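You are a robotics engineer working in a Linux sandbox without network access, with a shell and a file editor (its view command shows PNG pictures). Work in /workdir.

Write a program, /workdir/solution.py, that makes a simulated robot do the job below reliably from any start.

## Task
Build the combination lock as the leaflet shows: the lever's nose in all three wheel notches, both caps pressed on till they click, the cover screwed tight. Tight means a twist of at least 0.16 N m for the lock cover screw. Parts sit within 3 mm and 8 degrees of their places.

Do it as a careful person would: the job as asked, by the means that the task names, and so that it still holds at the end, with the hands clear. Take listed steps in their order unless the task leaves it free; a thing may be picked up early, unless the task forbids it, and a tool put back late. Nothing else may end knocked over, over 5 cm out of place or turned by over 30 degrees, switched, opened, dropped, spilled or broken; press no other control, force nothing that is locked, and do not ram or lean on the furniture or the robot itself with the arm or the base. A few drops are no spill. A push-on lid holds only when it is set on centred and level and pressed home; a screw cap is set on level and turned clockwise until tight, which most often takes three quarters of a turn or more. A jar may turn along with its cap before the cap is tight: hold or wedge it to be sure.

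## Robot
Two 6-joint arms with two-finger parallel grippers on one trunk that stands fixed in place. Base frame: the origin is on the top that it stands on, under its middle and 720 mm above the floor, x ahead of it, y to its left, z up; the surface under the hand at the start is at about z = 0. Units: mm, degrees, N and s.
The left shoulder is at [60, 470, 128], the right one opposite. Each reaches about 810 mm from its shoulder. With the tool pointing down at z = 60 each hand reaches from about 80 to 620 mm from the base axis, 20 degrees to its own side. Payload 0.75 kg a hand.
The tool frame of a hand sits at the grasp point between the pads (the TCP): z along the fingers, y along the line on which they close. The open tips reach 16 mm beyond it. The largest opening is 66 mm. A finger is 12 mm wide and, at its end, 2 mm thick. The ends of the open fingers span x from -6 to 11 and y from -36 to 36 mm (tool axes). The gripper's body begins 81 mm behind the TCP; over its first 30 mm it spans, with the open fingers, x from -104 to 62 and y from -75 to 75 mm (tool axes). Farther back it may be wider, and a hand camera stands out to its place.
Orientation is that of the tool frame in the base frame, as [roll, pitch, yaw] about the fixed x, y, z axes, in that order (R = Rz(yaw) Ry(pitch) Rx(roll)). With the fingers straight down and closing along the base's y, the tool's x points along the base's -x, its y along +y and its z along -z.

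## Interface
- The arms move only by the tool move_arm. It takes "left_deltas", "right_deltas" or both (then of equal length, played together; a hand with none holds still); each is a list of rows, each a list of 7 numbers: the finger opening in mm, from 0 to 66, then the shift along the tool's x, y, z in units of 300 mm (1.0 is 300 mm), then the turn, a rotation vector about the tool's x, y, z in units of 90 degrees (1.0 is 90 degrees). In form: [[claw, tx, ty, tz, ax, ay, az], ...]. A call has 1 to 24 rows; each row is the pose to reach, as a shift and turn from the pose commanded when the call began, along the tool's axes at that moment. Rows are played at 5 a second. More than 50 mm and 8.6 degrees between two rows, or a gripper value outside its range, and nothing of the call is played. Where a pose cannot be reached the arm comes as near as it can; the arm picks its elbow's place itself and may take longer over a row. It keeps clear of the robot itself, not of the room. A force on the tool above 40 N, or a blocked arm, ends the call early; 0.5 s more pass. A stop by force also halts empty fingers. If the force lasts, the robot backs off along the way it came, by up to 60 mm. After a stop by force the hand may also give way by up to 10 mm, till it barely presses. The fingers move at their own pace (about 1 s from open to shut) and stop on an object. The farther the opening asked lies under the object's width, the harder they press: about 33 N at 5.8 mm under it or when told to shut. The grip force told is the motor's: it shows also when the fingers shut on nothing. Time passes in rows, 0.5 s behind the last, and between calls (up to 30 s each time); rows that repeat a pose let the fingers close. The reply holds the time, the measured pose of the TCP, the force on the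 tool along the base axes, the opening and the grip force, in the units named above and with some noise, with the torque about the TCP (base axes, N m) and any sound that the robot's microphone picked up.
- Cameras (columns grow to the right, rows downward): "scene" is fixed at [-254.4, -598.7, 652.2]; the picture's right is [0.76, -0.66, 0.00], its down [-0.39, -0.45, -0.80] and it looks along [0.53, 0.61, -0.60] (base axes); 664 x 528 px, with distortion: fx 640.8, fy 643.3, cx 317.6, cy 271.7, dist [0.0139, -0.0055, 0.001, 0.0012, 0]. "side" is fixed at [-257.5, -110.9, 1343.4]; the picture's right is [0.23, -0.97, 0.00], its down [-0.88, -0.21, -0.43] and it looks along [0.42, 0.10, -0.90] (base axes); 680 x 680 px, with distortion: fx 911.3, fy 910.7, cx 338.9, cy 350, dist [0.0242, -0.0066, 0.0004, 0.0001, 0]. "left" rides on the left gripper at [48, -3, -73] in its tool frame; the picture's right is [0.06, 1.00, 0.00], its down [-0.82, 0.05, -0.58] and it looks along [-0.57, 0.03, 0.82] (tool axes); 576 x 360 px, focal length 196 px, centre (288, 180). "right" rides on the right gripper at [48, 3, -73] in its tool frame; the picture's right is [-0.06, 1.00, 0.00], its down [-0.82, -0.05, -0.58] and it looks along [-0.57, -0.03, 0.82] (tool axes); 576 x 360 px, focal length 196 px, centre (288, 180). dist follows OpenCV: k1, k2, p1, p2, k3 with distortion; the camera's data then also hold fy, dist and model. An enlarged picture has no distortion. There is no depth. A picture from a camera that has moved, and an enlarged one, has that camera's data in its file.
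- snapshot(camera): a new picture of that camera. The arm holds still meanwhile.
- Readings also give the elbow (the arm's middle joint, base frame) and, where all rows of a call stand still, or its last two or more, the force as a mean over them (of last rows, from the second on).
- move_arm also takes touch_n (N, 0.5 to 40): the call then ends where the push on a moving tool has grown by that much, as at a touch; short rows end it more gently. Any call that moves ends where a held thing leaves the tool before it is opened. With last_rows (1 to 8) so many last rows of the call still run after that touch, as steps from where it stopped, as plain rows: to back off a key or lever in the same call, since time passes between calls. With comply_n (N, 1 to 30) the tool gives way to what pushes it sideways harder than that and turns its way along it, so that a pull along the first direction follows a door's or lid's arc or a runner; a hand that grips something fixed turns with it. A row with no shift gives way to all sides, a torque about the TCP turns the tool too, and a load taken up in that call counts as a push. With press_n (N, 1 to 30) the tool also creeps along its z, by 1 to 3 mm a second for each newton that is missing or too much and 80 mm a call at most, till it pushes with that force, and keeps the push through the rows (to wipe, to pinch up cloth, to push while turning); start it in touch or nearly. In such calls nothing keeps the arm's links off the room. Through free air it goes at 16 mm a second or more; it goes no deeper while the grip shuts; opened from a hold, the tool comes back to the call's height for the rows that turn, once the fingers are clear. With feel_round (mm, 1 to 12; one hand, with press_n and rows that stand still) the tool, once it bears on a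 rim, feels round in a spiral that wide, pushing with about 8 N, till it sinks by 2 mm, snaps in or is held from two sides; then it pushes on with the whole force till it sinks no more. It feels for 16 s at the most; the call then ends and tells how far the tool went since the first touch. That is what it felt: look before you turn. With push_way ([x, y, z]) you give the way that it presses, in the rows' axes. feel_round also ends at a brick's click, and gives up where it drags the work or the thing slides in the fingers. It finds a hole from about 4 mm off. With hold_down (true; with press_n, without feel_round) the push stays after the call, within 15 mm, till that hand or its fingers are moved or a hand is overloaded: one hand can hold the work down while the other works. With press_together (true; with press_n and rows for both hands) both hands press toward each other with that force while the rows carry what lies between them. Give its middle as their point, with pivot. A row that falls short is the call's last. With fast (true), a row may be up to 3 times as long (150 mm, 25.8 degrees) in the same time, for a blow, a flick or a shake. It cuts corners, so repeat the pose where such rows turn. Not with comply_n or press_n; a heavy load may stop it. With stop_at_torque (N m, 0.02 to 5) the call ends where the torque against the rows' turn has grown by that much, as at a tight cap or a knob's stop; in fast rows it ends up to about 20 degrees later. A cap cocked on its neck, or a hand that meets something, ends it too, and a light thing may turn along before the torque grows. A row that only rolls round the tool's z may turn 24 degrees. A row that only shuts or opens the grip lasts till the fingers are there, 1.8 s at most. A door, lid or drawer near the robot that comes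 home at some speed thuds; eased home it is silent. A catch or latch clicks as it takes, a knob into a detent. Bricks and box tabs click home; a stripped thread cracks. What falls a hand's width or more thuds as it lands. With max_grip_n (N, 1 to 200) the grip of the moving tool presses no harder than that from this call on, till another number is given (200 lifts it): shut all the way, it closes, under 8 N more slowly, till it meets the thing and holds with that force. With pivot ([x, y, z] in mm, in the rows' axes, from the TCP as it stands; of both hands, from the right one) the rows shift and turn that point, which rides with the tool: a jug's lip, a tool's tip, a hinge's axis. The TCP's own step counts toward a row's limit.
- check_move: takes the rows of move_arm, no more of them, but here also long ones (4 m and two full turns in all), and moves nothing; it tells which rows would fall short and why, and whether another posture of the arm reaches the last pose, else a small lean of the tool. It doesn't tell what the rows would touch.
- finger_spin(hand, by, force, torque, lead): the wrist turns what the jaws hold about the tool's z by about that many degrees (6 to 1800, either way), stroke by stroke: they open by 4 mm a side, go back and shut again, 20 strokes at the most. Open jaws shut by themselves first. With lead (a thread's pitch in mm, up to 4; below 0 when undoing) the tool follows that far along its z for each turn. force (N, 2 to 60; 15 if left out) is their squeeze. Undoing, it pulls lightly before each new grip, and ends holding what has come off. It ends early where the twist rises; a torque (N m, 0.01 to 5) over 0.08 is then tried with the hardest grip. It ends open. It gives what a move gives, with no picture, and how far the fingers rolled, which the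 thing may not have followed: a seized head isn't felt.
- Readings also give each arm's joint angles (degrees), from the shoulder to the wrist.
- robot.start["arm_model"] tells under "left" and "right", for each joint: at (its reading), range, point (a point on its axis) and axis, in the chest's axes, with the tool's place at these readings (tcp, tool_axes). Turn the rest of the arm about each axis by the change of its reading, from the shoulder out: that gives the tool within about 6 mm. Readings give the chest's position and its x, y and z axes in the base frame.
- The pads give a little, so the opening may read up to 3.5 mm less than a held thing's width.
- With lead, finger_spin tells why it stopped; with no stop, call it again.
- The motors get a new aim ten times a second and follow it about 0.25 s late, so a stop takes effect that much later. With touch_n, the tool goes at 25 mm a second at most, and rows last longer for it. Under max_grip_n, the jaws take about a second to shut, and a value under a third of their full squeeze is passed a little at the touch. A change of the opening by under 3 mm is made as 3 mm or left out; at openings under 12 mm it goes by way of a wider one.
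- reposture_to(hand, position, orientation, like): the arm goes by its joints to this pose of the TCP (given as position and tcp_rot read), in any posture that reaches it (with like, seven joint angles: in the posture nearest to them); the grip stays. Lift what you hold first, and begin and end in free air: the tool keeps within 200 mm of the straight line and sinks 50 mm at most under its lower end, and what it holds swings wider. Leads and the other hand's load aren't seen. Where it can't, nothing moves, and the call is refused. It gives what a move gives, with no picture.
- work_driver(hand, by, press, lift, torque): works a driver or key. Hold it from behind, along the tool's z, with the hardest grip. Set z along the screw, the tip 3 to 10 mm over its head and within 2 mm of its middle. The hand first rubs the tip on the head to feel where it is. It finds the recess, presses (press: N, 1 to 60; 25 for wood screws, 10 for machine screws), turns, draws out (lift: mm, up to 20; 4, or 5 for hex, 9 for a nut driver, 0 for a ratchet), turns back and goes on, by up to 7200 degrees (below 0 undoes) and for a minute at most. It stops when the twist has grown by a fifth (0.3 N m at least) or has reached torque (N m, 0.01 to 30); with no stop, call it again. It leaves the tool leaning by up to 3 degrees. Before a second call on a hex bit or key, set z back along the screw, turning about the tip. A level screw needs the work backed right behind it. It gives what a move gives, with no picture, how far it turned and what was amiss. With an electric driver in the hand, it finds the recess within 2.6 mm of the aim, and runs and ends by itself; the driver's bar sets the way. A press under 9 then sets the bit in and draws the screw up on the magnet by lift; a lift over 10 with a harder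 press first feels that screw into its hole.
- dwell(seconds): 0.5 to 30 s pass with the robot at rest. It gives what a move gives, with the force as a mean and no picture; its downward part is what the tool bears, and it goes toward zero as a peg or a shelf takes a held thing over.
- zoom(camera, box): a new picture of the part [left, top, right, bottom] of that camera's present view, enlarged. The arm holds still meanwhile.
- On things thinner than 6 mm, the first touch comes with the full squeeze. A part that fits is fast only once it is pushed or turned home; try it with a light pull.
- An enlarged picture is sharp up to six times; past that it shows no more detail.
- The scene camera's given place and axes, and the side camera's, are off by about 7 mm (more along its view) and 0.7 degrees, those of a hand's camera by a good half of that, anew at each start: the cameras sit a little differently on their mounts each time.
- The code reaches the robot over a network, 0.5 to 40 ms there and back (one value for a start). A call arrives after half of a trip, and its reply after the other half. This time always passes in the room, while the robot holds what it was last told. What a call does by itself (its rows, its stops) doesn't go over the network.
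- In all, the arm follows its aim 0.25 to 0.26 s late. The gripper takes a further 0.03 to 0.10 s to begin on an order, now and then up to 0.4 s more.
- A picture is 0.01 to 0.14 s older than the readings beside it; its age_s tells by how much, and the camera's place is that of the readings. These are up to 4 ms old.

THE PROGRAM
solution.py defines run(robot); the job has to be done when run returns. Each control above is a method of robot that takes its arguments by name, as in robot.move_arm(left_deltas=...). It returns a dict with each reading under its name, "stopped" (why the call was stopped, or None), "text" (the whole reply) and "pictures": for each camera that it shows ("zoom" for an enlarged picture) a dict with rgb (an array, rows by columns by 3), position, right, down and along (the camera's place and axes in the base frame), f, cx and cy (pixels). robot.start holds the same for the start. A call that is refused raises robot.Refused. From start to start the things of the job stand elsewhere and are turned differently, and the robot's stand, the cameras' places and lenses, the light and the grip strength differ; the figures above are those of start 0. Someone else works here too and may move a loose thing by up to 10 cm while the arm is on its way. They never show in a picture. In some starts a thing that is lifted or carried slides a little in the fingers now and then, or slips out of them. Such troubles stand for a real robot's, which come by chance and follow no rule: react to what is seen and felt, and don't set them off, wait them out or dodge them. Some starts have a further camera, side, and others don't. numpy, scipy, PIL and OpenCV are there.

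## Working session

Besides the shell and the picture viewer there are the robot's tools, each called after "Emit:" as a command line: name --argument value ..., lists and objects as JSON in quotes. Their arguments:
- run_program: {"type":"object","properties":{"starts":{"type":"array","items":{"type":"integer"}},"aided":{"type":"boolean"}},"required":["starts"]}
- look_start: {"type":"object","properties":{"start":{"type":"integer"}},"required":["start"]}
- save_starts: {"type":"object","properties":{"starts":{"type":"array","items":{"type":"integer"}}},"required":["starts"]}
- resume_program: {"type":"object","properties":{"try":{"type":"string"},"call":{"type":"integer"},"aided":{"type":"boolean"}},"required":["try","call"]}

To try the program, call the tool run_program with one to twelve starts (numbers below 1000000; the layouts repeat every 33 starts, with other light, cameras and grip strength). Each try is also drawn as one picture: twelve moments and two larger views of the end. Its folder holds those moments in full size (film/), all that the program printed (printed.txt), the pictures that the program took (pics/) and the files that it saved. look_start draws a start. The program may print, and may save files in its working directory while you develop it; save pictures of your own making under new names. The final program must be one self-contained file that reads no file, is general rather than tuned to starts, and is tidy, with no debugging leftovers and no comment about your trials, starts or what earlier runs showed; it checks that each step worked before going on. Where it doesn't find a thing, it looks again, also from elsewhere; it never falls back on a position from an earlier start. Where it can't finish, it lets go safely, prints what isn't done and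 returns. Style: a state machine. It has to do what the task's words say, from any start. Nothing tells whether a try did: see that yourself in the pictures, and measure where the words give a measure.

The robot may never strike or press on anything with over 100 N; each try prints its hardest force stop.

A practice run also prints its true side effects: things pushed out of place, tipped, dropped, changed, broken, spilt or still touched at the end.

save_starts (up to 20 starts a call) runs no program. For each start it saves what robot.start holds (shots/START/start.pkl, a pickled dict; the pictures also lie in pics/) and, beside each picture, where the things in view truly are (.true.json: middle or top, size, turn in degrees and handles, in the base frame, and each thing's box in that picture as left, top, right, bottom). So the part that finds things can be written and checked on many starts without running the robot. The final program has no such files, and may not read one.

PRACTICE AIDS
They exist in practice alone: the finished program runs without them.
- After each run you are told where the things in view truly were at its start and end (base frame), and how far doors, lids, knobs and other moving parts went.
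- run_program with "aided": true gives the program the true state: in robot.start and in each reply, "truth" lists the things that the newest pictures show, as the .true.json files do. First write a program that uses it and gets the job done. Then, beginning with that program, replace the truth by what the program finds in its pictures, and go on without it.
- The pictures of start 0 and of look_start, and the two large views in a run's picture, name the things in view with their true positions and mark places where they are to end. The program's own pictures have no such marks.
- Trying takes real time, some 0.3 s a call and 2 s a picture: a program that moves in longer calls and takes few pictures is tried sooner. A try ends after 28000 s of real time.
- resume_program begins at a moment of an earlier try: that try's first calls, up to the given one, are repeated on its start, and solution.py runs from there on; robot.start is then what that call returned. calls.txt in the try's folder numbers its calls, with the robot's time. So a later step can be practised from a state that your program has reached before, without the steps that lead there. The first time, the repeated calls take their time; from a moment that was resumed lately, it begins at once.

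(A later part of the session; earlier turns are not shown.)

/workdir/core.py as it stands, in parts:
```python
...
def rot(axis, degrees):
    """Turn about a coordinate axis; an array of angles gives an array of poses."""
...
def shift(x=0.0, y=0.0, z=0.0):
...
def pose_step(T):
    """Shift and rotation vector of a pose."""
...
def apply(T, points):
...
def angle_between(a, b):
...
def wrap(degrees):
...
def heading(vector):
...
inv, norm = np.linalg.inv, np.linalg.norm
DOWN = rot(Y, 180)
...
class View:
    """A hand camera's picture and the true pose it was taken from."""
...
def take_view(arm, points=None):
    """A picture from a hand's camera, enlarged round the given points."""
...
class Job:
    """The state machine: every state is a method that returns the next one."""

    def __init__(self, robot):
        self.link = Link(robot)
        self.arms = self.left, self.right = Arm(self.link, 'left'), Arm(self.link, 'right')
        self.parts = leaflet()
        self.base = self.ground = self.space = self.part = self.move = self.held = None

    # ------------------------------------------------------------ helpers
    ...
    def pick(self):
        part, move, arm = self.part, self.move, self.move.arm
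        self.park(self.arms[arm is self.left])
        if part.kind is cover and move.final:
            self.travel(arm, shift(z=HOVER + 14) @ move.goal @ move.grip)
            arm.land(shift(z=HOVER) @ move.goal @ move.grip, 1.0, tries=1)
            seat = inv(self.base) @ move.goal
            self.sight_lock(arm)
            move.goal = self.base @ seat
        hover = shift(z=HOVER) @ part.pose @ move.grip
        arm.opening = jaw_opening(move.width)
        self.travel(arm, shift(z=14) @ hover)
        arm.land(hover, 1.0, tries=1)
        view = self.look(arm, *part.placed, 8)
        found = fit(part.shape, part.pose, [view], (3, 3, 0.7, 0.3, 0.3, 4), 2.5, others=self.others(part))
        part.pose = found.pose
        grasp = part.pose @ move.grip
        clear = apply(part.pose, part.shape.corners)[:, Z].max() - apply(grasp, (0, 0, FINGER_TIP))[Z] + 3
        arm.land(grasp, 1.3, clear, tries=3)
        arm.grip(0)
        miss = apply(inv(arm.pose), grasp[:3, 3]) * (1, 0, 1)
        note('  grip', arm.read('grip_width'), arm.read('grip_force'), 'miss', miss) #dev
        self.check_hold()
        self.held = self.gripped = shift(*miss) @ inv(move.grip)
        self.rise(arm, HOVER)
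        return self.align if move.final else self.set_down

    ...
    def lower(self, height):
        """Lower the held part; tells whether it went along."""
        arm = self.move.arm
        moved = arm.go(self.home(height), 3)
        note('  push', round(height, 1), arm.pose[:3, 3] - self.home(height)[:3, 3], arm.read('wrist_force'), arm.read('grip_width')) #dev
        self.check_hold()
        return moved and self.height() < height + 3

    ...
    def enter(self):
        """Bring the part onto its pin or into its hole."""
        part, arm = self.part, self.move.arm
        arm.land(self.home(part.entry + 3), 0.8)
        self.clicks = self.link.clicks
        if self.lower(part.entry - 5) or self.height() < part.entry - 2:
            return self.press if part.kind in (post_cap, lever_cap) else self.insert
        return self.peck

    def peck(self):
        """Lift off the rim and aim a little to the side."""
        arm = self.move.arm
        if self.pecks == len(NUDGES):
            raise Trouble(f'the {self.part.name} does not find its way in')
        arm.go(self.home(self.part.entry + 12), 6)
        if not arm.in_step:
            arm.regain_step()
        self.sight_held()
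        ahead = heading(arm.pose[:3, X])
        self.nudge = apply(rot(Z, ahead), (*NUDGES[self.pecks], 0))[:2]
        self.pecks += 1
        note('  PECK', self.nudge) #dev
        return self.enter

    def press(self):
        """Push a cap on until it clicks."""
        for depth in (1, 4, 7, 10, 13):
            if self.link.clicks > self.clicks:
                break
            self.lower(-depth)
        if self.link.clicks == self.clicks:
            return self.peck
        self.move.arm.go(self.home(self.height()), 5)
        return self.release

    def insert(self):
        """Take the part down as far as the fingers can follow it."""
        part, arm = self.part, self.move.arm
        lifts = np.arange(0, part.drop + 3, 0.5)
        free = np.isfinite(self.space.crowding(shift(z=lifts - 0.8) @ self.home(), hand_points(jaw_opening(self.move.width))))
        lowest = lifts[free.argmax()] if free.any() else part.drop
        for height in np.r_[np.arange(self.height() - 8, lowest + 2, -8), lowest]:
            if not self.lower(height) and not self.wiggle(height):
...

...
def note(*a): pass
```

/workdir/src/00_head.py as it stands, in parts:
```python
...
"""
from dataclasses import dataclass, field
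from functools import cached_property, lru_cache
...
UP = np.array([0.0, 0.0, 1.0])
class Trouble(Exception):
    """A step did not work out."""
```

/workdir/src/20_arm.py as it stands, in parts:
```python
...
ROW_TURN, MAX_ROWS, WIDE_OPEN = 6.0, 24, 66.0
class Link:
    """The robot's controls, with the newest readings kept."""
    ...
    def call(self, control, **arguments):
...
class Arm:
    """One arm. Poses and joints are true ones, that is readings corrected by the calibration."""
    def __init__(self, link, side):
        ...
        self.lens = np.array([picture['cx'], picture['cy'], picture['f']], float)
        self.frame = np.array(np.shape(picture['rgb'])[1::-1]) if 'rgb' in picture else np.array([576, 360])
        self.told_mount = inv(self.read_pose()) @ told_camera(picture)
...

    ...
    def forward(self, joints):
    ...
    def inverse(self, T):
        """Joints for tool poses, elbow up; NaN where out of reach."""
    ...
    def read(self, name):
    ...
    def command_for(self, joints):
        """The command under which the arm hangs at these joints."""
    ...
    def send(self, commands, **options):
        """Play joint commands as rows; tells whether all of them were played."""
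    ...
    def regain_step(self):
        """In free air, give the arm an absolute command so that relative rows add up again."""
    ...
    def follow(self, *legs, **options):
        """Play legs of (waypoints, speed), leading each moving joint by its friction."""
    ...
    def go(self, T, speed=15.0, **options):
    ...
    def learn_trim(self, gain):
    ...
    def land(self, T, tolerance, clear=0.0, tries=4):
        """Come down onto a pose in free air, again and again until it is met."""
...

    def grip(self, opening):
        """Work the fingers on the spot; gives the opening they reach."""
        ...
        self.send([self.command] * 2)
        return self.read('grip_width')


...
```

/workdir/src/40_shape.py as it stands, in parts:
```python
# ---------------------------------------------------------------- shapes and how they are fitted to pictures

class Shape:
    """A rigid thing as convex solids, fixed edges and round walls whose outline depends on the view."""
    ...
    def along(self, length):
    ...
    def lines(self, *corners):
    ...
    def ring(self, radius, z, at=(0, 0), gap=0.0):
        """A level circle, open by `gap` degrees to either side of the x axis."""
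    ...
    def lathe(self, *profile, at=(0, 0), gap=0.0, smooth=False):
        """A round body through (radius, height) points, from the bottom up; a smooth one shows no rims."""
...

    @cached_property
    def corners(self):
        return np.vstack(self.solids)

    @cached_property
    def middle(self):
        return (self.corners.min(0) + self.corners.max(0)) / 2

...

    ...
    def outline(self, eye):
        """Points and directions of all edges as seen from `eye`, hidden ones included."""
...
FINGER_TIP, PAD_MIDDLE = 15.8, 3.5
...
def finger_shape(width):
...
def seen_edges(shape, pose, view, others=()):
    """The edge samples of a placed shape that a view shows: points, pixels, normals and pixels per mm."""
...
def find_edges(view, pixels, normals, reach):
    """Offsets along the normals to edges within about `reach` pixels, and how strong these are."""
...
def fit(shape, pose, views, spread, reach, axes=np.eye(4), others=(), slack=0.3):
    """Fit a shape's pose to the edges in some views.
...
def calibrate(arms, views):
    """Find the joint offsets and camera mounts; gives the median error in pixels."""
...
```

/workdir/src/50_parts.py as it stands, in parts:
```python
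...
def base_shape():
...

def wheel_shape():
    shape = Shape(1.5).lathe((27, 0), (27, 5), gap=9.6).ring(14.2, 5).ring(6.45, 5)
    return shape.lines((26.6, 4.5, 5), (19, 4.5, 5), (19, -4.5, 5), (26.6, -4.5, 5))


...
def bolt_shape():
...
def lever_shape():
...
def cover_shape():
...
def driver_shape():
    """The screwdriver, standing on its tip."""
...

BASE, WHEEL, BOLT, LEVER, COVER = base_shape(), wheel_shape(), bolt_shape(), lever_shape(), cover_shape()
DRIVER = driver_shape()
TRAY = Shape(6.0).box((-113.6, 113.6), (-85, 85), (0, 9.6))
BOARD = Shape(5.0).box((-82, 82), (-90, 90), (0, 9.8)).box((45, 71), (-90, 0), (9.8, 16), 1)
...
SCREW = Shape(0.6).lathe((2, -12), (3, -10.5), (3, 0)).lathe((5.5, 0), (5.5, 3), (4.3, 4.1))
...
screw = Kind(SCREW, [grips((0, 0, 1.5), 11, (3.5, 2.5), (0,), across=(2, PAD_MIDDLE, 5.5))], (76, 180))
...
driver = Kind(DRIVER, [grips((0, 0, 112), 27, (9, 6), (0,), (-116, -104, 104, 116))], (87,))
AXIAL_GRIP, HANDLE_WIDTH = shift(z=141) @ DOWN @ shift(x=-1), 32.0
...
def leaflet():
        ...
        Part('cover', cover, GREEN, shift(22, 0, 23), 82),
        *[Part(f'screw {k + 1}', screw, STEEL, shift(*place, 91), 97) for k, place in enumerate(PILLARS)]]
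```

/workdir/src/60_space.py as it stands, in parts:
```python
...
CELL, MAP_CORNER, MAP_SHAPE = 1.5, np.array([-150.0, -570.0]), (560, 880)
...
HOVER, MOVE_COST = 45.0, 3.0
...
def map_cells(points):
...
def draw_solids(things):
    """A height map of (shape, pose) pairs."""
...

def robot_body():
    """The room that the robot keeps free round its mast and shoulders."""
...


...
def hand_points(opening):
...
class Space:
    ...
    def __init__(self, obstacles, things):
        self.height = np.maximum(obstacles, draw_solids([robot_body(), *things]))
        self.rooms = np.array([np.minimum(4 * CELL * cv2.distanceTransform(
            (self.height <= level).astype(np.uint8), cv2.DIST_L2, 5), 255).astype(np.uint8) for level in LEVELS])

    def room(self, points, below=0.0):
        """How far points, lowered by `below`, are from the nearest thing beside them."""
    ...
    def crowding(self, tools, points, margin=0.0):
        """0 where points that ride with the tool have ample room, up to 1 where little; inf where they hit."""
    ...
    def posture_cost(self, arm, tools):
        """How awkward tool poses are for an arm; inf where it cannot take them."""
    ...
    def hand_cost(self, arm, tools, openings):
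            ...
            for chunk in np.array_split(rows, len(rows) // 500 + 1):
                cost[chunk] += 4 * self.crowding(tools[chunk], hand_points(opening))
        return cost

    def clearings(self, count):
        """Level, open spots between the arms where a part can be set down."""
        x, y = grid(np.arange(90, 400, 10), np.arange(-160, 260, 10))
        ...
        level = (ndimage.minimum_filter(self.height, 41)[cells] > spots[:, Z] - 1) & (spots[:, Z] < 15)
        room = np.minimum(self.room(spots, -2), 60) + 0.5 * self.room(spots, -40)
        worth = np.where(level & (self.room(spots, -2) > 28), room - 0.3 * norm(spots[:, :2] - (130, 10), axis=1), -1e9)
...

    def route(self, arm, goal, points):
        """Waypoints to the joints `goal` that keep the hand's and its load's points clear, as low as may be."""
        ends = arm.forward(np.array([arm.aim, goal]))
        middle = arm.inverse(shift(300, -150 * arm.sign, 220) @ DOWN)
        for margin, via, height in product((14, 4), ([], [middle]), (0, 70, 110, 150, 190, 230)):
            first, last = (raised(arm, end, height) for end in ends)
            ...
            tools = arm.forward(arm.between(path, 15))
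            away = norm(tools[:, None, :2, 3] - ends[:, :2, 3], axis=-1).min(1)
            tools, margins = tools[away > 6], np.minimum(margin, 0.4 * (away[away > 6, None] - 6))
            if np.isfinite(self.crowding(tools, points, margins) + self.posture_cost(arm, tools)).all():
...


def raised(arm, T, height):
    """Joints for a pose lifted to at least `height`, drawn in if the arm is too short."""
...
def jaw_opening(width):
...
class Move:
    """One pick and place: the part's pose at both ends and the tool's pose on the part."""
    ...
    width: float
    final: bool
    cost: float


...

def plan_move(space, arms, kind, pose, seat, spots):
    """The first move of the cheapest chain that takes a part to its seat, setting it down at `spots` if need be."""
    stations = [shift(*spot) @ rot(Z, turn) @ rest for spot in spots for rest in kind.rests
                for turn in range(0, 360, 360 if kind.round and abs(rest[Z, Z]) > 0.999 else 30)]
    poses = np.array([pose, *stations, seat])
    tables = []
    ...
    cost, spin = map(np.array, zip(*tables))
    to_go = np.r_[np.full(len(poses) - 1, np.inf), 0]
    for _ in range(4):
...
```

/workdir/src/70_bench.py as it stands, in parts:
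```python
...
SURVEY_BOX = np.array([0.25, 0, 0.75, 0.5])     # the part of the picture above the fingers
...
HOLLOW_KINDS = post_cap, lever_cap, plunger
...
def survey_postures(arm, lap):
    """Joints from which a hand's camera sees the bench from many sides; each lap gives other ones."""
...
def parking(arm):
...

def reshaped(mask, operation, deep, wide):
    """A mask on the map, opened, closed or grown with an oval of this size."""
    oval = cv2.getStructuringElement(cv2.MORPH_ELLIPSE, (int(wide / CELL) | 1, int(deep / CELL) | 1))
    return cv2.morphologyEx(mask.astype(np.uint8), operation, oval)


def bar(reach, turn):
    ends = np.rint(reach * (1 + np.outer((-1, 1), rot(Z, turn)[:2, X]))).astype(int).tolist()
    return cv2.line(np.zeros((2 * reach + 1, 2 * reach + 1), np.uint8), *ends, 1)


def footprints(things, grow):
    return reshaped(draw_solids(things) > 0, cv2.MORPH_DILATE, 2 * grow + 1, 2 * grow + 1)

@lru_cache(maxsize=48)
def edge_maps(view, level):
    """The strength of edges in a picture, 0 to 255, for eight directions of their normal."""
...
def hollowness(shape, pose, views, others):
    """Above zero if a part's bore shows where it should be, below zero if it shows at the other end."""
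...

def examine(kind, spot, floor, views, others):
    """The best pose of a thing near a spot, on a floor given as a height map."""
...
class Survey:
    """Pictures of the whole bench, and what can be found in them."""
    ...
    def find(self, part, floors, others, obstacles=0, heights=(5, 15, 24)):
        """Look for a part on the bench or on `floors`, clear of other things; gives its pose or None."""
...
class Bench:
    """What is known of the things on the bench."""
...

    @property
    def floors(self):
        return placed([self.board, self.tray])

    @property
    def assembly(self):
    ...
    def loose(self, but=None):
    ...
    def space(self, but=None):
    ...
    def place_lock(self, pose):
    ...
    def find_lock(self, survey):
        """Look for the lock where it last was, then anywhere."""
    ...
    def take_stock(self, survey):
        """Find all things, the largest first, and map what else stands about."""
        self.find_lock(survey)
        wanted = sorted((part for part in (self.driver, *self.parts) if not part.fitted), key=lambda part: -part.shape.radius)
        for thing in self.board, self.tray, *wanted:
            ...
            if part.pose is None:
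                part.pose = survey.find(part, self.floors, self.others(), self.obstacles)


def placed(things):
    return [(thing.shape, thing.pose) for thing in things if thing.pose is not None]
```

```bash
cd /workdir && cp src/80_job.py /tmp/80_job_old.py && cat > src/75_handling.py <<'EOF'
# ---------------------------------------------------------------- motions and sightings that the states share

LOW_WAYS, HIGH_WAYS = (0, 70, 110, 150, 190, 230, 270, 310), (130, 190, 230, 70, 0)
STAR = np.vstack([np.eye(3), -np.eye(3)])


def look(arm, shape, pose, margin):
    """A picture that is enlarged round a thing."""
    return take_view(arm, (apply(pose, shape.corners)[:, None] + margin * STAR).reshape(-1, 3))


class Handling:
    """The arms, the bench and the part in hand."""

    def __init__(self, robot):
        self.link = Link(robot)
        self.arms = Arm(self.link, 'left'), Arm(self.link, 'right')
        self.bench = Bench()
        self.space = self.bench.space()
        self.part = self.move = None
        self.gripped = self.held = None     # the part's pose on the tool, as taken and as last seen
        self.seat = None                    # its place in the lock, turned the way it is held
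        self.nudge = np.zeros(2)

    @property
    def arm(self):
        return self.move.arm

    @property
    def lock(self):
        return self.bench.lock.pose

    @property
    def others(self):
        return self.bench.others(self.part)

    def partner(self, arm):
        return self.arms[arm is self.arms[0]]

    def travel(self, arm, T, load=None):
        """Take the hand, and the points of what it holds, to a pose by a clear way."""
        if not arm.in_step:
            arm.regain_step()
        if load is None:
            path = self.space.route(arm, T, hand_points(arm.opening), HIGH_WAYS)
        else:
            path = self.space.route(arm, T, np.vstack([hand_points(self.move.width), load]), LOW_WAYS)
        arm.trim = np.zeros(6)
        if not arm.follow((path[:1], 25), (path[1:-1], 40), (path[-1:], 18)):
            raise Trouble('the arm was stopped on its way')

    def park(self, arm):
        if norm(arm.pose[:3, 3] - parking(arm)[:3, 3]) > 30:
            self.travel(arm, parking(arm))

    def hover(self, arm, T, opening):
        arm.opening = opening
        self.travel(arm, shift(z=14) @ T)
        arm.land(T, 1.0, tries=1)

    def rise(self, arm, height):
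        T = arm.forward(arm.aim)
        if not arm.go(arm.forward(raised(arm, T, T[Z, 3] + height)), 12):
            raise Trouble('the arm was stopped while rising')

    def holding(self):
        thinner = 9 if self.part.kind is driver else 4.5
        return self.held is not None and -thinner < self.arm.read('grip_width') - self.move.width < 1.5

    def check_hold(self):
        if not self.holding():
            raise Trouble(f'the {self.part.name} is not in the fingers')

    def carry(self, goal):
        self.travel(self.arm, goal @ inv(self.held), apply(self.held, self.part.shape.skin))
        self.check_hold()

    def let_go(self):
        self.held = None
        self.arm.grip(jaw_opening(self.move.width))
        self.rise(self.arm, HOVER)

    def sight_lock(self, *views):
        """Correct the lock's place by a picture from where the hand is."""
        lid = next((part for part in self.bench.parts if part.kind is cover and part.fitted), None)
        shape, place = (COVER, lid.seat) if lid else (BASE, np.eye(4))
        views = [look(self.arm, shape, self.lock @ place, 0), *views]
        others = self.others + placed([self.part])
        found = fit(shape, self.lock @ place, views, (2, 2, 0.02, 0.002, 0.002, 0.6), 2.0, others=others, slack=0.05)
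        if found.seen > 80:
            self.bench.place_lock(found.pose @ inv(place))

    def sight_held(self):
        """Measure how the part sits in the fingers, where it may have slid down, and where the lock is."""
        part = self.part
        part.pose = self.arm.pose @ self.held
        view = look(self.arm, part.shape, part.pose, 10)
        view.gap = self.move.width + 2
        if part.kind is not cover:
            self.sight_lock(view)
        fits = [fit(part.shape, shift(z=-slid) @ view.tool @ self.gripped, [view], (1.0, 0.15, 0.6, 0.3, 1.5, 1.5), 1.5,
                    axes=view.tool) for slid in (0, 3, 6)]
        found = max(zip(fits, (0, 0.03, 0.04)), key=lambda pair: pair[0].score - pair[1])[0]
        note('  HELD', pose_step(inv(view.tool) @ found.pose @ inv(self.gripped)), [round(f.score, 2) for f in fits]) #dev
        self.held = inv(view.tool) @ found.pose

    def sight_seated(self):
        """The pose of the part where it was let go in the lock, and its height over the seat."""
        part = self.part
        part.pose = self.lock @ self.seat
        view = look(self.arm, part.shape, part.pose, 10)
        self.sight_lock(view)
        seat = self.lock @ self.seat
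        fits = [fit(part.shape, shift(z=high) @ seat, [view], (0.4, 0.4, 2, 1.5, 1.5, 4), 2.0, others=self.others)
                for high in (0, 4, 8)]
        found = max(zip(fits, (0, 0.03, 0.04)), key=lambda pair: pair[0].score - pair[1])[0]
        note('SEATED', part.name, pose_step(inv(seat) @ found.pose), [round(f.score, 2) for f in fits]) #dev
        if found.score < 0.2:
            raise Trouble(f'the {part.name} is not in the lock')
        part.pose = found.pose
        return view, part.middle[Z] - apply(seat, part.shape.middle)[Z]

    def home(self, height=0.0):
        """The tool's pose with the held part over its seat."""
        return shift(*self.nudge, height) @ self.lock @ self.seat @ inv(self.held)

    def height(self):
        """How far the held part is above its seat."""
        return (self.arm.pose @ self.held - self.lock @ self.seat)[Z, 3]

    def lower(self, height, beyond=(0,)):
        """Lower the held part, with further pushes if it lags; tells whether it went along."""
        for push in beyond:
            moved = self.arm.go(self.home(height - push), 3)
            note('  push', round(height, 1), push, self.arm.pose[:3, 3] - self.home(height)[:3, 3], self.arm.read('wrist_force'), self.arm.read('grip_width')) #dev
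            self.check_hold()
            if not moved or self.height() < height + 3:
                return moved
        return False

    def wiggle(self, height):
        """Turn and rock the part a little while it is pushed down; tells whether it came free."""
        axis = self.lock @ self.seat
        height = max(height, self.height() - 6)
        for turn, x, y in WIGGLES:
            self.arm.go(axis @ shift(x, y) @ rot(Z, turn) @ inv(axis) @ self.home(height), 2)
            note('  wiggle', turn, x, y, self.height() - height, self.arm.read('wrist_force')) #dev
            if self.height() < height + 2.5:
                return self.lower(height)
        return False

    def take_over(self, move, back):
        """Let the other hand take the screwdriver, coming at it along its fingers from `back` away."""
        giver, taker = self.arm, move.arm
        self.part.pose = giver.pose @ self.held
        self.space = self.bench.space()
        self.hover(taker, self.part.pose @ move.grip @ shift(z=-back), jaw_opening(move.width) + 4)
        pose = giver.pose @ self.held
        fingers = finger_shape(round(giver.read('grip_width'), 1)), giver.pose
        view = look(taker, DRIVER, pose, 10)
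        fits = [fit(DRIVER, pose @ shift(z=slid), [view], (2, 2, 3, 3, 3, 0.01), 3, axes=pose, others=[fingers])
                for slid in (0, -6, 6)]
        found = max(zip(fits, (0, 0.02, 0.02)), key=lambda pair: pair[0].score - pair[1])[0]
        note('  in giver', pose_step(inv(pose) @ found.pose), [round(f.score, 2) for f in fits]) #dev
        self.held = inv(giver.pose) @ found.pose
        grasp = found.pose @ move.grip
        reached = taker.go(grasp @ shift(z=-back), 8) and taker.go(grasp @ shift(z=-25), 8)
        taker.learn_trim(1.0)
        if not (reached and taker.go(grasp, 5) and abs(taker.grip(0) - 26) < 6):
            taker.grip(jaw_opening(move.width) + 4)
            taker.go(grasp @ shift(z=-back), 8)
            raise Trouble('the second hand did not get hold of the screwdriver')
        giver.grip(jaw_opening(self.move.width) + 4)
        self.move, self.held, self.gripped = move, inv(move.grip), inv(move.grip)
        giver.go(giver.forward(giver.aim) @ shift(z=-100), 12)
        self.park(giver)
        self.space = self.bench.space(self.part)
        self.check_hold()

    def driving_pose(self, head):
        """The screwdriver's pose on a screw head, as upright as the arm can hold it, the wrist wound back."""
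        arm = self.arm
        for lean in np.arange(0, 15, 1.0):
            poses = shift(*head) @ rot(Z, heading(head - arm.shoulder)) @ rot(Y, -lean) @ rot(Z, np.arange(0, 360, 10))
            wound = abs(np.nan_to_num(arm.inverse(poses @ inv(self.held))[:, 5], nan=999) + 140 * arm.sign)
            pose = poses[wound.argmin()]
            if np.isfinite(self.space.posture_cost(arm, shift(z=np.array([0, 24])) @ pose @ inv(self.held))).all():
                return pose
        raise Trouble('a screw is out of reach for the screwdriver')


EOF
cat > src/80_job.py <<'EOF'
# ---------------------------------------------------------------- the job

NUDGES = [(-1.3, 0), (1.3, 0), (0, 1.3), (0, -1.3), (0, 0), (-2.6, 0), (2.6, 0),
          (-1.5, 1.8), (1.5, -1.8), (-1.5, -1.8), (1.5, 1.8)]
WIGGLES = (3, 0, 0), (-3, 0, 0), (0, 1.5, 0), (0, -1.5, 0), (0, 0, 1.5), (0, 0, -1.5), (6, 0, 0), (-6, 0, 0)
TIGHT_TORQUE, SCREW_HEAD, MAX_TROUBLES = 0.33, (0, 0, 4.1), 12


class Job(Handling):
    """The state machine: every state is a method that returns the next one."""

    def __init__(self, robot):
        super().__init__(robot)
        self.slack_screws = [part for part in self.bench.parts if part.kind is screw]
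        self.driver_home = self.fetch = None
        self.shunned, self.troubles = [], []
        self.laps = self.pecks = self.clicks = self.strokes = 0
        self.tries = Counter()
        self.over_seat = False

    def run(self):
        state = self.survey
        while state:
            try:
                checkpoint(self, state) #dev
                state = state()
            except (Trouble, ValueError, IndexError, cv2.error) as trouble:
                note_trouble(state, trouble) #dev
                state = self.recover(state, trouble)
        self.report()

    def recover(self, failed, trouble):
        """The state to go on with after a step has failed."""
        self.troubles.append(str(trouble))
        if self.move:
            self.shunned += [pose @ self.move.grip for pose in (self.move.start, self.move.goal)]
        if self.move and self.holding() and failed != self.put_back:
            return self.put_back
        return self.clear if len(self.troubles) < MAX_TROUBLES + 3 else None

    def count(self, step, most):
        """Give up on a step that keeps coming round."""
        self.tries[step] += 1
        if self.tries[step] > most:
            raise Trouble(f'too many tries to {step} the {self.part.name}')

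    def report(self):
        undone = [f'fit the {part.name}' for part in self.bench.parts if not part.fitted]
        undone += [f'tighten {part.name}' for part in self.slack_screws]
        if self.fetch and not self.driver_is_home():
            undone.append('put the screwdriver back')
        if undone:
            print(f'Not done: {", ".join(undone)}. The last trouble: {self.troubles[-1]}.')
        else:
            print('The lock is built.')

    def driver_is_home(self):
        pose = self.bench.driver.pose
        return pose is not None and (norm(apply(pose, DRIVER.middle) - apply(self.driver_home, DRIVER.middle)) < 20
                                     and angle_between(pose[:3, Z], self.driver_home[:3, Z]) < 12)

    # ------------------------------------------------------------ finding things

    def survey(self):
        """Photograph the bench with both hands, calibrate them and find all things."""
        views = []
        self.laps += 1
        self.move = None
        for arm in self.arms:
            self.park(self.partner(arm))
            arm.opening = WIDE_OPEN
            arm.regain_step()
            box = (SURVEY_BOX * np.tile(arm.frame, 2)).astype(int).tolist()
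            for joints in survey_postures(arm, self.laps - 1):
                if not arm.follow(([joints], 40)):
                    raise Trouble('the arm was stopped during the survey')
                views.append(View(arm, self.link.call('zoom', camera=arm.side, box=box)['pictures']['zoom']))
            arm.follow(([arm.inverse(parking(arm))], 40))
        error = calibrate(self.arms, views)
        note('CAL', error, [arm.offset for arm in self.arms]) #dev
        if error > 1.5:
            raise Trouble('the cameras could not be calibrated')
        self.bench.take_stock(Survey(views))
        edge_maps.cache_clear()
        if not self.fetch:
            self.driver_home = self.bench.driver.pose
        self.tries.clear()
        return self.choose

    def choose(self):
        part = next((part for part in self.bench.parts if not part.fitted), self.bench.driver)
        if part is not self.part:
            self.part, self.shunned, self.clicks = part, [], self.link.clicks
            self.tries.clear()
        if not self.slack_screws and self.driver_is_home():
            return self.finish
        return self.plan

    def plan(self):
        """Choose arm and grip, and a place to set the part down if no one grip takes it all the way."""
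        part, bench, finishers = self.part, self.bench, self.arms
        self.move = None
        self.count('plan for', 8)
        if part.pose is None:
            raise Trouble(f'the {part.name} is not to be seen')
        if part is not bench.driver:
            goal = self.lock @ part.target
        elif self.slack_screws:
            finishers = [max(self.arms, key=lambda arm: norm(arm.shoulder - bench.lock.middle))]
            goal = shift(300, 0, 210) @ rot(Z, 90 * finishers[0].sign) @ rot(Y, 60) @ shift(z=-120)
        else:
            goal = self.driver_home
        self.space = bench.space(part)
        self.space.shunned = self.shunned
        task = self.space, self.arms, finishers, part.kind, part.pose, goal
        move = plan_move(*task, [])
        if move.cost > 2 * MOVE_COST:
            move = plan_move(*task, self.space.clearings(4, placed([bench.tray])))
        if not np.isfinite(move.cost):
            raise Trouble(f'no grip leads the {part.name} to its place')
        self.move, part.pose = move, move.start
        m = move; note('PLAN', part.name, m.arm.side, round(m.cost, 1), 'final' if m.final else m.goal[:3, 3], 'tilts', [round(float(angle_between((p @ m.grip)[:3, 2], -UP))) for p in (m.start, m.goal)], m.arm.inverse(m.start @ m.grip).round(), m.arm.inverse(m.goal @ m.grip).round(), 'pt', inv(m.grip)[:3, 3]) #dev
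        self.park(self.partner(move.arm))
        return self.preview if part.kind is cover and move.final else self.approach

    def preview(self):
        """Sight the lock from where the cover will go on, since the cover will hide it."""
        seat = inv(self.lock) @ self.move.goal
        self.hover(self.arm, shift(z=HOVER) @ self.move.goal @ self.move.grip, jaw_opening(self.move.width))
        self.sight_lock()
        self.move.goal = self.lock @ seat
        return self.approach

    def approach(self):
        """Bring the open hand over the part and see exactly how it lies."""
        part, move = self.part, self.move
        self.hover(self.arm, shift(z=HOVER) @ part.pose @ move.grip, jaw_opening(move.width))
        view = look(self.arm, part.shape, part.pose, 10)
        spread = (3, 3, 0.7, 0.3, 0.3, 4)
        found = fit(part.shape, part.pose, [view], spread, 2.5, others=self.others)
        note('AT', part.name, round(found.score, 2), found.seen) #dev
        if part.kind in HOLLOW_KINDS:
            flipped = fit(part.shape, found.pose @ part.shape.flip, [view], spread, 1.5, others=self.others)
            note('  hollow', round(hollowness(part.shape, found.pose, [view], self.others), 2), 'flipped', round(flipped.score, 2), round(part.pose[2, 2], 1)) #dev
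            if flipped.score - found.score > 0.3 * hollowness(part.shape, found.pose, [view], self.others) + 0.02:
                part.pose = flipped.pose
                return self.plan
        if found.score < 0.3:
            return self.look_closer
        part.pose = found.pose
        return self.grasp

    def look_closer(self):
        """The part does not lie as thought: search round the spot."""
        part, views = self.part, []
        self.count('find', 2)
        for _ in range(2):
            views.append(look(self.arm, part.shape, part.pose, 30))
            self.rise(self.arm, 30)
        found = examine(part.kind, part.middle[:2], draw_solids(self.bench.floors), views, self.others)
        note('CLOSER', round(found.score, 2), found.pose is not None and pose_step(inv(part.pose) @ found.pose)) #dev
        if found.score < 0.3:
            raise Trouble(f'the {part.name} is not where it was')
        part.pose = found.pose
        return self.plan

    # ------------------------------------------------------------ picking and placing

    def grasp(self):
        part, move, arm = self.part, self.move, self.arm
        grasp = part.pose @ move.grip
        clear = apply(part.pose, part.shape.corners)[:, Z].max() - apply(grasp, (0, 0, FINGER_TIP))[Z] + 3
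        arm.land(grasp, 1.3, clear, tries=3)
        arm.grip(0)
        miss = apply(inv(arm.pose), grasp[:3, 3]) * (1, 0, 1)
        note('  grip', arm.read('grip_width'), arm.read('grip_force'), 'miss', miss) #dev
        self.held = self.gripped = shift(*miss) @ inv(move.grip)
        self.check_hold()
        self.rise(arm, HOVER)
        if move.final and part.kind is not driver:
            return self.align
        return self.hand_over if move.final and self.slack_screws else self.set_down

    def set_down(self):
        part, move, arm = self.part, self.move, self.arm
        self.carry(shift(z=24) @ move.goal)
        arm.land(shift(z=9) @ move.goal @ inv(self.held), 2.0, tries=2)
        arm.go(move.goal @ inv(self.held), 3)
        part.pose = move.goal
        self.let_go()
        view = look(arm, part.shape, part.pose, 10)
        found = fit(part.shape, part.pose, [view], (3, 3, 0.3, 0.3, 0.3, 4), 2.5, others=self.others)
        note('DOWN', part.name, round(found.score, 2)) #dev
        part.pose = found.pose
        if found.score < 0.2:
            return self.look_closer
        return self.choose

    # ------------------------------------------------------------ fitting a part

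    def align(self):
        part = self.part
        self.seat = shift(z=-part.drop) @ inv(self.lock) @ self.move.goal
        self.nudge, self.pecks = np.zeros(2), 0
        self.carry(shift(z=part.entry + 26) @ self.lock @ self.seat)
        self.over_seat = True
        self.arm.land(self.home(part.entry + 12), 1.0, tries=1)
        self.sight_held()
        return self.enter

    def enter(self):
        """Bring the part onto its pin or into its hole."""
        part = self.part
        self.arm.land(self.home(part.entry + 3), 0.8)
        if not self.lower(part.entry - 5) and self.height() > part.entry - 2:
            return self.peck
        return {post_cap: self.press, lever_cap: self.press, screw: self.push_in}.get(part.kind, self.insert)

    def peck(self):
        """Lift off the rim and aim a little to the side."""
        arm = self.arm
        arm.go(self.home(self.part.entry + 12), 6)
        if self.pecks == len(NUDGES):
            raise Trouble(f'the {self.part.name} does not find its way in')
        if not arm.in_step:
            arm.regain_step()
        self.sight_held()
        self.nudge = apply(rot(Z, heading(arm.pose[:3, X])), (*NUDGES[self.pecks], 0))[:2]
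        self.pecks += 1
        note('  PECK', self.nudge) #dev
        return self.enter

    def press(self):
        """Push a cap on until it clicks."""
        for depth in (1, 4, 7, 10, 13):
            if self.link.clicks == self.clicks:
                self.lower(-depth)
        if self.link.clicks == self.clicks:
            return self.peck
        self.arm.go(self.home(self.height()), 5)
        self.let_go()
        return self.inspect

    def push_in(self):
        """Push a screw down its hole until it stands on the thread."""
        for height in self.part.drop - np.array([2, 5, 8, 11]):
            self.lower(height)
            if self.height() > height + 5:
                break
        if self.height() > self.part.drop + 3.5:
            return self.peck
        self.arm.go(self.home(self.height() - 1), 3)
        self.let_go()
        return self.run_down

    def insert(self):
        """Take the part down as far as the fingers can follow it."""
        part = self.part
        lifts = np.arange(0, part.drop + 3, 0.5)
        tools, fingers = shift(z=lifts - 0.8) @ self.home(), hand_points(jaw_opening(self.move.width))
        free = np.isfinite(self.space.crowding(tools, fingers))
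        lowest = lifts[free.argmax()] if free.any() else part.drop
        for height in np.r_[np.arange(self.height() - 8, lowest + 2, -8), lowest]:
            if not self.lower(height, (0, 4)) and not self.wiggle(height):
                break
        self.let_go()
        return self.inspect

    def run_down(self):
        """Turn the standing screw in with the fingertips, stroke by stroke."""
        arm, opening = self.arm, jaw_opening(self.move.width)
        self.count('turn in', 3)
        tools = rot(Z, np.arange(0, 360, 5)) @ shift(z=FINGER_TIP + 0.7) @ DOWN @ shift(x=-1)
        rolls = arm.inverse(self.lock @ self.part.seat @ tools)[:, 5]
        tool = tools[np.nanargmin(abs(rolls + 150 * arm.sign))]
        self.hover(arm, shift(z=30) @ self.lock @ self.part.seat @ tool, opening)
        self.sight_seated()
        arm.land(self.lock @ self.part.seat @ tool, 0.7, clear=12)
        for _ in range(8):
            if arm.grip(0) < 7:
                raise Trouble(f'the fingers missed the head of {self.part.name}')
            arm.roll(300 * arm.sign)
            note('  stroke', arm.read('grip_width'), arm.read('torque'), (arm.pose @ inv(tool))[:3, 3] - (self.lock @ self.part.seat)[:3, 3]) #dev
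            arm.grip(opening)
            arm.roll(-300 * arm.sign)
        self.rise(arm, 30)
        return self.inspect

    def inspect(self):
        """See how the part sits in the lock; take it again if it sits wrong."""
        part = self.part
        self.over_seat = False
        view, height = self.sight_seated()
        if part.kind is screw and height > 3:
            return self.run_down
        twist = 0
        if part.kind is wheel:
            part.pose = find_notch(part.pose, view, self.others)
            twist = wrap(heading(part.pose[:3, X]) - heading(self.lock[:3, X]))
            note('NOTCH', round(twist, 1)) #dev
        if part.kind in (post_cap, lever_cap):
            good = self.link.clicks > self.clicks
        else:
            good = height < 3.5 and abs(twist) < 2.5
        if not good:
            return self.plan
        if part.kind is bolt:
            self.follow_bolt(view)
        part.fitted = True
        self.bench.place_lock(self.lock)
        return self.choose

    def follow_bolt(self, view):
        """The lever and its cap go where the bolt's pin really is."""
        found = fit(BOLT, self.lock @ self.part.seat, [view], (0.7, 0.7, 0.05, 0.02, 0.02, 1), 1.5, others=self.others)
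        change = inv(self.lock) @ found.pose @ inv(self.part.seat)
        note('BOLT', pose_step(inv(self.lock @ self.part.seat) @ found.pose)) #dev
        for rider in self.bench.parts:
            if rider.kind in (bolt, lever, lever_cap):
                rider.seat = shift(*apply(change, rider.seat[:3, 3]) - rider.seat[:3, 3]) @ rider.seat

    # ------------------------------------------------------------ the screwdriver

    def hand_over(self):
        """Pass the screwdriver to the hand that will hold it from behind."""
        move, taker = self.move, self.partner(self.arm)
        self.fetch = move
        self.carry(shift(z=14) @ move.goal)
        self.arm.land(move.goal @ inv(self.held), 2, tries=1)
        grips = rot(Z, np.array([90, 270])) @ AXIAL_GRIP
        grip = grips[np.nanargmin(abs(taker.inverse(move.goal @ grips)[:, 5]))]
        self.take_over(Move(taker, move.goal, move.goal, grip, HANDLE_WIDTH), 100)
        return self.aim_driver

    def aim_driver(self):
        """Bring the tip over the head of the next screw."""
        arm, target = self.arm, self.slack_screws[0]
        self.count('aim', 14)
        head = apply(target.pose, SCREW_HEAD)
        pose = self.driving_pose(head)
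        self.carry(shift(z=24) @ pose)
        arm.land(shift(z=10) @ pose @ inv(self.held), 1.0, tries=1)
        views = [look(arm, DRIVER, arm.pose @ self.held, 10), take_view(arm, head + 22 * STAR)]
        for view in views:
            view.gap = HANDLE_WIDTH + 2
        self.part.pose = views[0].tool @ self.held
        for reach in (4, 1):
            self.part.pose = fit(DRIVER, self.part.pose, views, (2, 1, 2, 1.5, 2, 0.01), reach, axes=views[0].tool, slack=0.05).pose
        self.held = inv(views[0].tool) @ self.part.pose
        found = fit(SCREW, target.pose, views[1:], (2, 2, 0.3, 0.1, 0.1, 0.1), 2.5, others=self.bench.others())
        note('  driver in hand', pose_step(self.held @ inv(self.gripped)), self.held[:3, 3] - self.gripped[:3, 3], 'head', round(found.score, 2), found.pose[:3, 3] - target.pose[:3, 3]) #dev
        target.pose = found.pose
        return self.tighten

    def tighten(self):
        """Press the tip into the head and turn until the torque rises."""
        arm, target = self.arm, self.slack_screws[0]
        head = apply(target.pose, SCREW_HEAD)
        pose = self.driving_pose(head)
        note('  lean', angle_between(pose[:3, 2], UP)) #dev
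        arm.land(shift(z=5) @ pose @ inv(self.held), 0.8)
        arm.go(shift(z=-12) @ pose @ inv(self.held), 3)
        note('  in', (arm.pose @ self.held)[:3, 3] - head, arm.read('wrist_force')) #dev
        joints = arm.inverse(shift(z=-12) @ pose @ rot(Z, -np.arange(4, 280, 4)) @ inv(self.held))
        if arm.send([arm.command_for(row) for row in joints], stop_at_torque=TIGHT_TORQUE):
            arm.aim = joints[-1]
        stalled = 'torque' in (self.link.reading['stopped'] or '')
        tip = (arm.pose @ self.held)[:3, 3] - head
        note('TIGHTEN', stalled, tip, 'turned', arm.joints[5] - joints[0, 5], self.link.reading['stopped']) #dev
        self.check_hold()
        arm.go(shift(z=16) @ arm.pose, 4)
        if stalled and norm(tip[:2]) < 5:
            self.slack_screws.pop(0)
        return self.aim_driver if self.slack_screws else self.hand_back

    def hand_back(self):
        """Give the screwdriver back to the hand that fetched it."""
        self.rise(self.arm, 20)
        self.carry(shift(z=14) @ self.move.start)
        self.arm.land(self.move.start @ inv(self.held), 2, tries=1)
        fetch = self.fetch
        self.take_over(Move(fetch.arm, fetch.start, fetch.start, fetch.grip, fetch.width), 70)
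        return self.set_down

    # ------------------------------------------------------------ backing out and ending

    def put_back(self):
        """After a failed step, return what is held to where it came from."""
        self.over_seat = False
        if self.part.kind is driver and self.move.width == HANDLE_WIDTH:
            self.hand_back()
        else:
            self.rise(self.arm, 30)
        self.move.goal = self.move.start
        self.set_down()
        return self.clear

    def clear(self):
        """Let go, and lift both hands away for a new look."""
        if self.move:
            self.let_go()
            if self.over_seat:
                return self.inspect
        for arm in self.arms:
            self.rise(arm, max(170 - arm.pose[Z, 3], 0))
            arm.regain_step()
            try:
                self.park(arm)
            except Trouble:
                arm.follow(([arm.inverse(parking(arm))], 25))
        return self.survey if len(self.troubles) < MAX_TROUBLES else None

    def finish(self):
        self.space = self.bench.space()
        for arm in self.arms:
            self.park(arm)


def run(robot):
    Job(robot).run()
EOF
cat > /tmp/e1.py <<'EOF'
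from dev.ed import sub, cut
sub('src/00_head.py',("from dataclasses import dataclass, field","from collections import Counter\nfrom dataclasses import dataclass"))
sub('src/20_arm.py',(" if 'rgb' in picture else np.array([576, 360])",""),
("    def grip(self, opening):",'''    def roll(self, degrees):
        """Turn the last joint alone."""
        steps = np.outer(np.linspace(0, degrees, int(abs(degrees) / 20) + 2)[1:], np.eye(6)[5])
        self.aim = self.aim + steps[-1]
        if not self.send(self.command + steps):
            raise Trouble('the wrist was stopped')

    def grip(self, opening):'''))
sub('src/40_shape.py',("    @cached_property\n    def middle",'''    @cached_property
    def skin(self):
        """Points spread over its surface."""
        return np.vstack([self.corners, self.outline(np.array([1e3, 0, 0]))[0][::4]])

    @cached_property
    def middle'''))
sub('src/50_parts.py',("def wheel_shape():\n    shape = Shape(1.5).lathe((27, 0), (27, 5), gap=9.6).ring(14.2, 5).ring(6.45, 5)\n    return shape.lines((26.6, 4.5, 5), (19, 4.5, 5), (19, -4.5, 5), (26.6, -4.5, 5))",
"def notched(shape):\n    return shape.lines((26.6, 4.5, 5), (19, 4.5, 5), (19, -4.5, 5), (26.6, -4.5, 5))"),
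("BASE, WHEEL, BOLT, LEVER, COVER = base_shape(), wheel_shape(), bolt_shape(), lever_shape(), cover_shape()\nDRIVER = driver_shape()\n",
"BASE, BOLT, LEVER, COVER, DRIVER = base_shape(), bolt_shape(), lever_shape(), cover_shape(), driver_shape()\nWHEEL = notched(Shape(1.5).lathe((27, 0), (27, 5), gap=9.6).ring(14.2, 5).ring(6.45, 5))\nNOTCH = notched(Shape(0.7))\nNOTCH.solids = WHEEL.solids\n"),
("shift(*place, 91), 97)","shift(*place, 85), 97, 6)"),
("    @property\n    def placed(self):\n        return self.shape, self.pose\n\n",""))
sub('src/70_bench.py',("def examine(",'''def find_notch(pose, view, others):
    """A wheel's pose, turned to where its notch shows best."""
    def clarity(turned):
        _, pixels, normals, scale = seen_edges(NOTCH, turned, view, others)
        return find_edges(view, pixels, normals, np.hypot(0.6 * scale, 0.8))[1].mean() if len(pixels) > 12 else 0

    turned = max(pose @ rot(Z, np.arange(0, 360, 3)), key=clarity)
    return turned if clarity(turned) > 1.25 * clarity(pose) > 0 else pose


def examine('''),
("                part.pose = survey.find(part, self.floors, self.others(), self.obstacles)\n","""                part.pose = survey.find(part, self.floors, self.others(), self.obstacles)
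        for part in wanted:
            if part.pose is None and searched_before:
                part.pose = survey.find(part, self.floors + self.assembly, self.loose(), self.obstacles, (28, 40, 90))
"""),("        self.find_lock(survey)\n","        searched_before = self.lock.pose is not None\n        self.find_lock(survey)\n"),
("the largest first, and map","the largest first and strays on the lock last, and map"))
f='src/60_space.py'
sub(f,("        self.rooms = np","        self.shunned = []   # tool poses near which something went wrong\n        self.rooms = np"),
("                cost[chunk] += 4 * self.crowding(tools[chunk], hand_points(opening))\n","""                cost[chunk] += 4 * self.crowding(tools[chunk], hand_points(opening))
        for pose in self.shunned:
            probes = apply(tools, 20 * np.eye(3)) - apply(pose, 20 * np.eye(3))
            cost += 2 * np.exp(-(probes ** 2).sum((1, 2)) / 300)
"""),
("def clearings(self, count):","def clearings(self, count, keep_off):"),
("        room = np.minimum(self.room(spots","        level &= footprints(keep_off, 25)[cells] == 0\n        room = np.minimum(self.room(spots"),
("    def route(self, arm, goal, points):\n        \"\"\"Waypoints to the joints `goal` that keep the hand's and its load's points clear, as low as may be.\"\"\"\n",
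'''    def bears(self, shape, pose):
        """Whether a thing has a level floor under it and some room round it."""
        points = apply(pose, shape.skin)
        points[:, Z] = points[:, Z].min() + 2
        return np.ptp(self.height[map_cells(points)]) < 1 and self.room(points).min() > 8

    def route(self, arm, T, points, heights):
        """Waypoints to a pose, at the first of some heights that keeps the points of hand and load clear."""
        goal = arm.inverse(T)
'''),("product((14, 4), ([], [middle]), (0, 70, 110, 150, 190, 230))","product((14, 4), ([], [middle]), heights)"),
("            away = norm(tools[:, None, :2, 3] - ends[:, :2, 3], axis=-1).min(1)\n","            away = norm((apply(tools, probes)[:, None] - apply(ends, probes))[..., :2], axis=-1).max(2).min(1)\n"),
("        middle = arm.inverse(shift(300","        probes = np.vstack([np.zeros(3), points[points[:, Z] > -10][::12]])\n        middle = arm.inverse(shift(300"),
("    final: bool\n    cost: float","    final: bool = False\n    cost: float = 0.0"),
("def plan_move(space, arms, kind, pose, seat, spots):\n    \"\"\"The first move of the cheapest chain that takes a part to its seat, setting it down at `spots` if need be.\"\"\"",
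"def plan_move(space, arms, finishers, kind, pose, seat, spots):\n    \"\"\"The first move of the cheapest chain that takes a part to its seat, by way of `spots` if need be.\"\"\""),
("    poses = np.array([pose, *stations, seat])","    poses = np.array([pose, *(station for station in stations if space.bears(kind.shape, station)), seat])"),
("    to_go = np.r_","    cost[[arm not in finishers for arm in arms], -1] = np.inf\n    to_go = np.r_"),
("def robot_body():",'''def reshaped(mask, operation, deep, wide):
    """A mask on the map, opened, closed or grown with an oval of this size."""
    oval = cv2.getStructuringElement(cv2.MORPH_ELLIPSE, (int(wide / CELL) | 1, int(deep / CELL) | 1))
    return cv2.morphologyEx(mask.astype(np.uint8), operation, oval)


def footprints(things, grow):
    return reshaped(draw_solids(things) > 0, cv2.MORPH_DILATE, 2 * grow + 1, 2 * grow + 1)


def robot_body():'''))
f='src/70_bench.py'
cut(f,"def reshaped(","def bar(","")
cut(f,"def footprints(","@lru_cache(maxsize=48)","")
EOF
cat /tmp/d0.txt /tmp/d1.txt; pgrep -f det.py | wc -l
```

```text
start2 68s levr#1/12 s46>37
start5 59s spacer 3:NONE | plur#3/4 s57>48 !!d534a0t0 | scr1#0/12 s34>27 | scr2#5/12 s28>27 !!d522a162t91
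start10 34s scr2#2/12 s36>28
start14 50s scr2#0/12 s32>21 !!d2a12t76
start16 31s levp#0/10 s39>34 | scr2#3/12 s34>32
start18 33s covr#0/1 s62>62
start4 31s spa1#0/1 s65 !!d6a0t0
start6 53s levr#0/12 s48>39
start12 36s 
start15 32s 
start17 33s 
start21 26s 
start1 39s posp#0/12 s49>35 !!d1a180t90 | scr2#0/12 s38>35
start7 23s 
2
```

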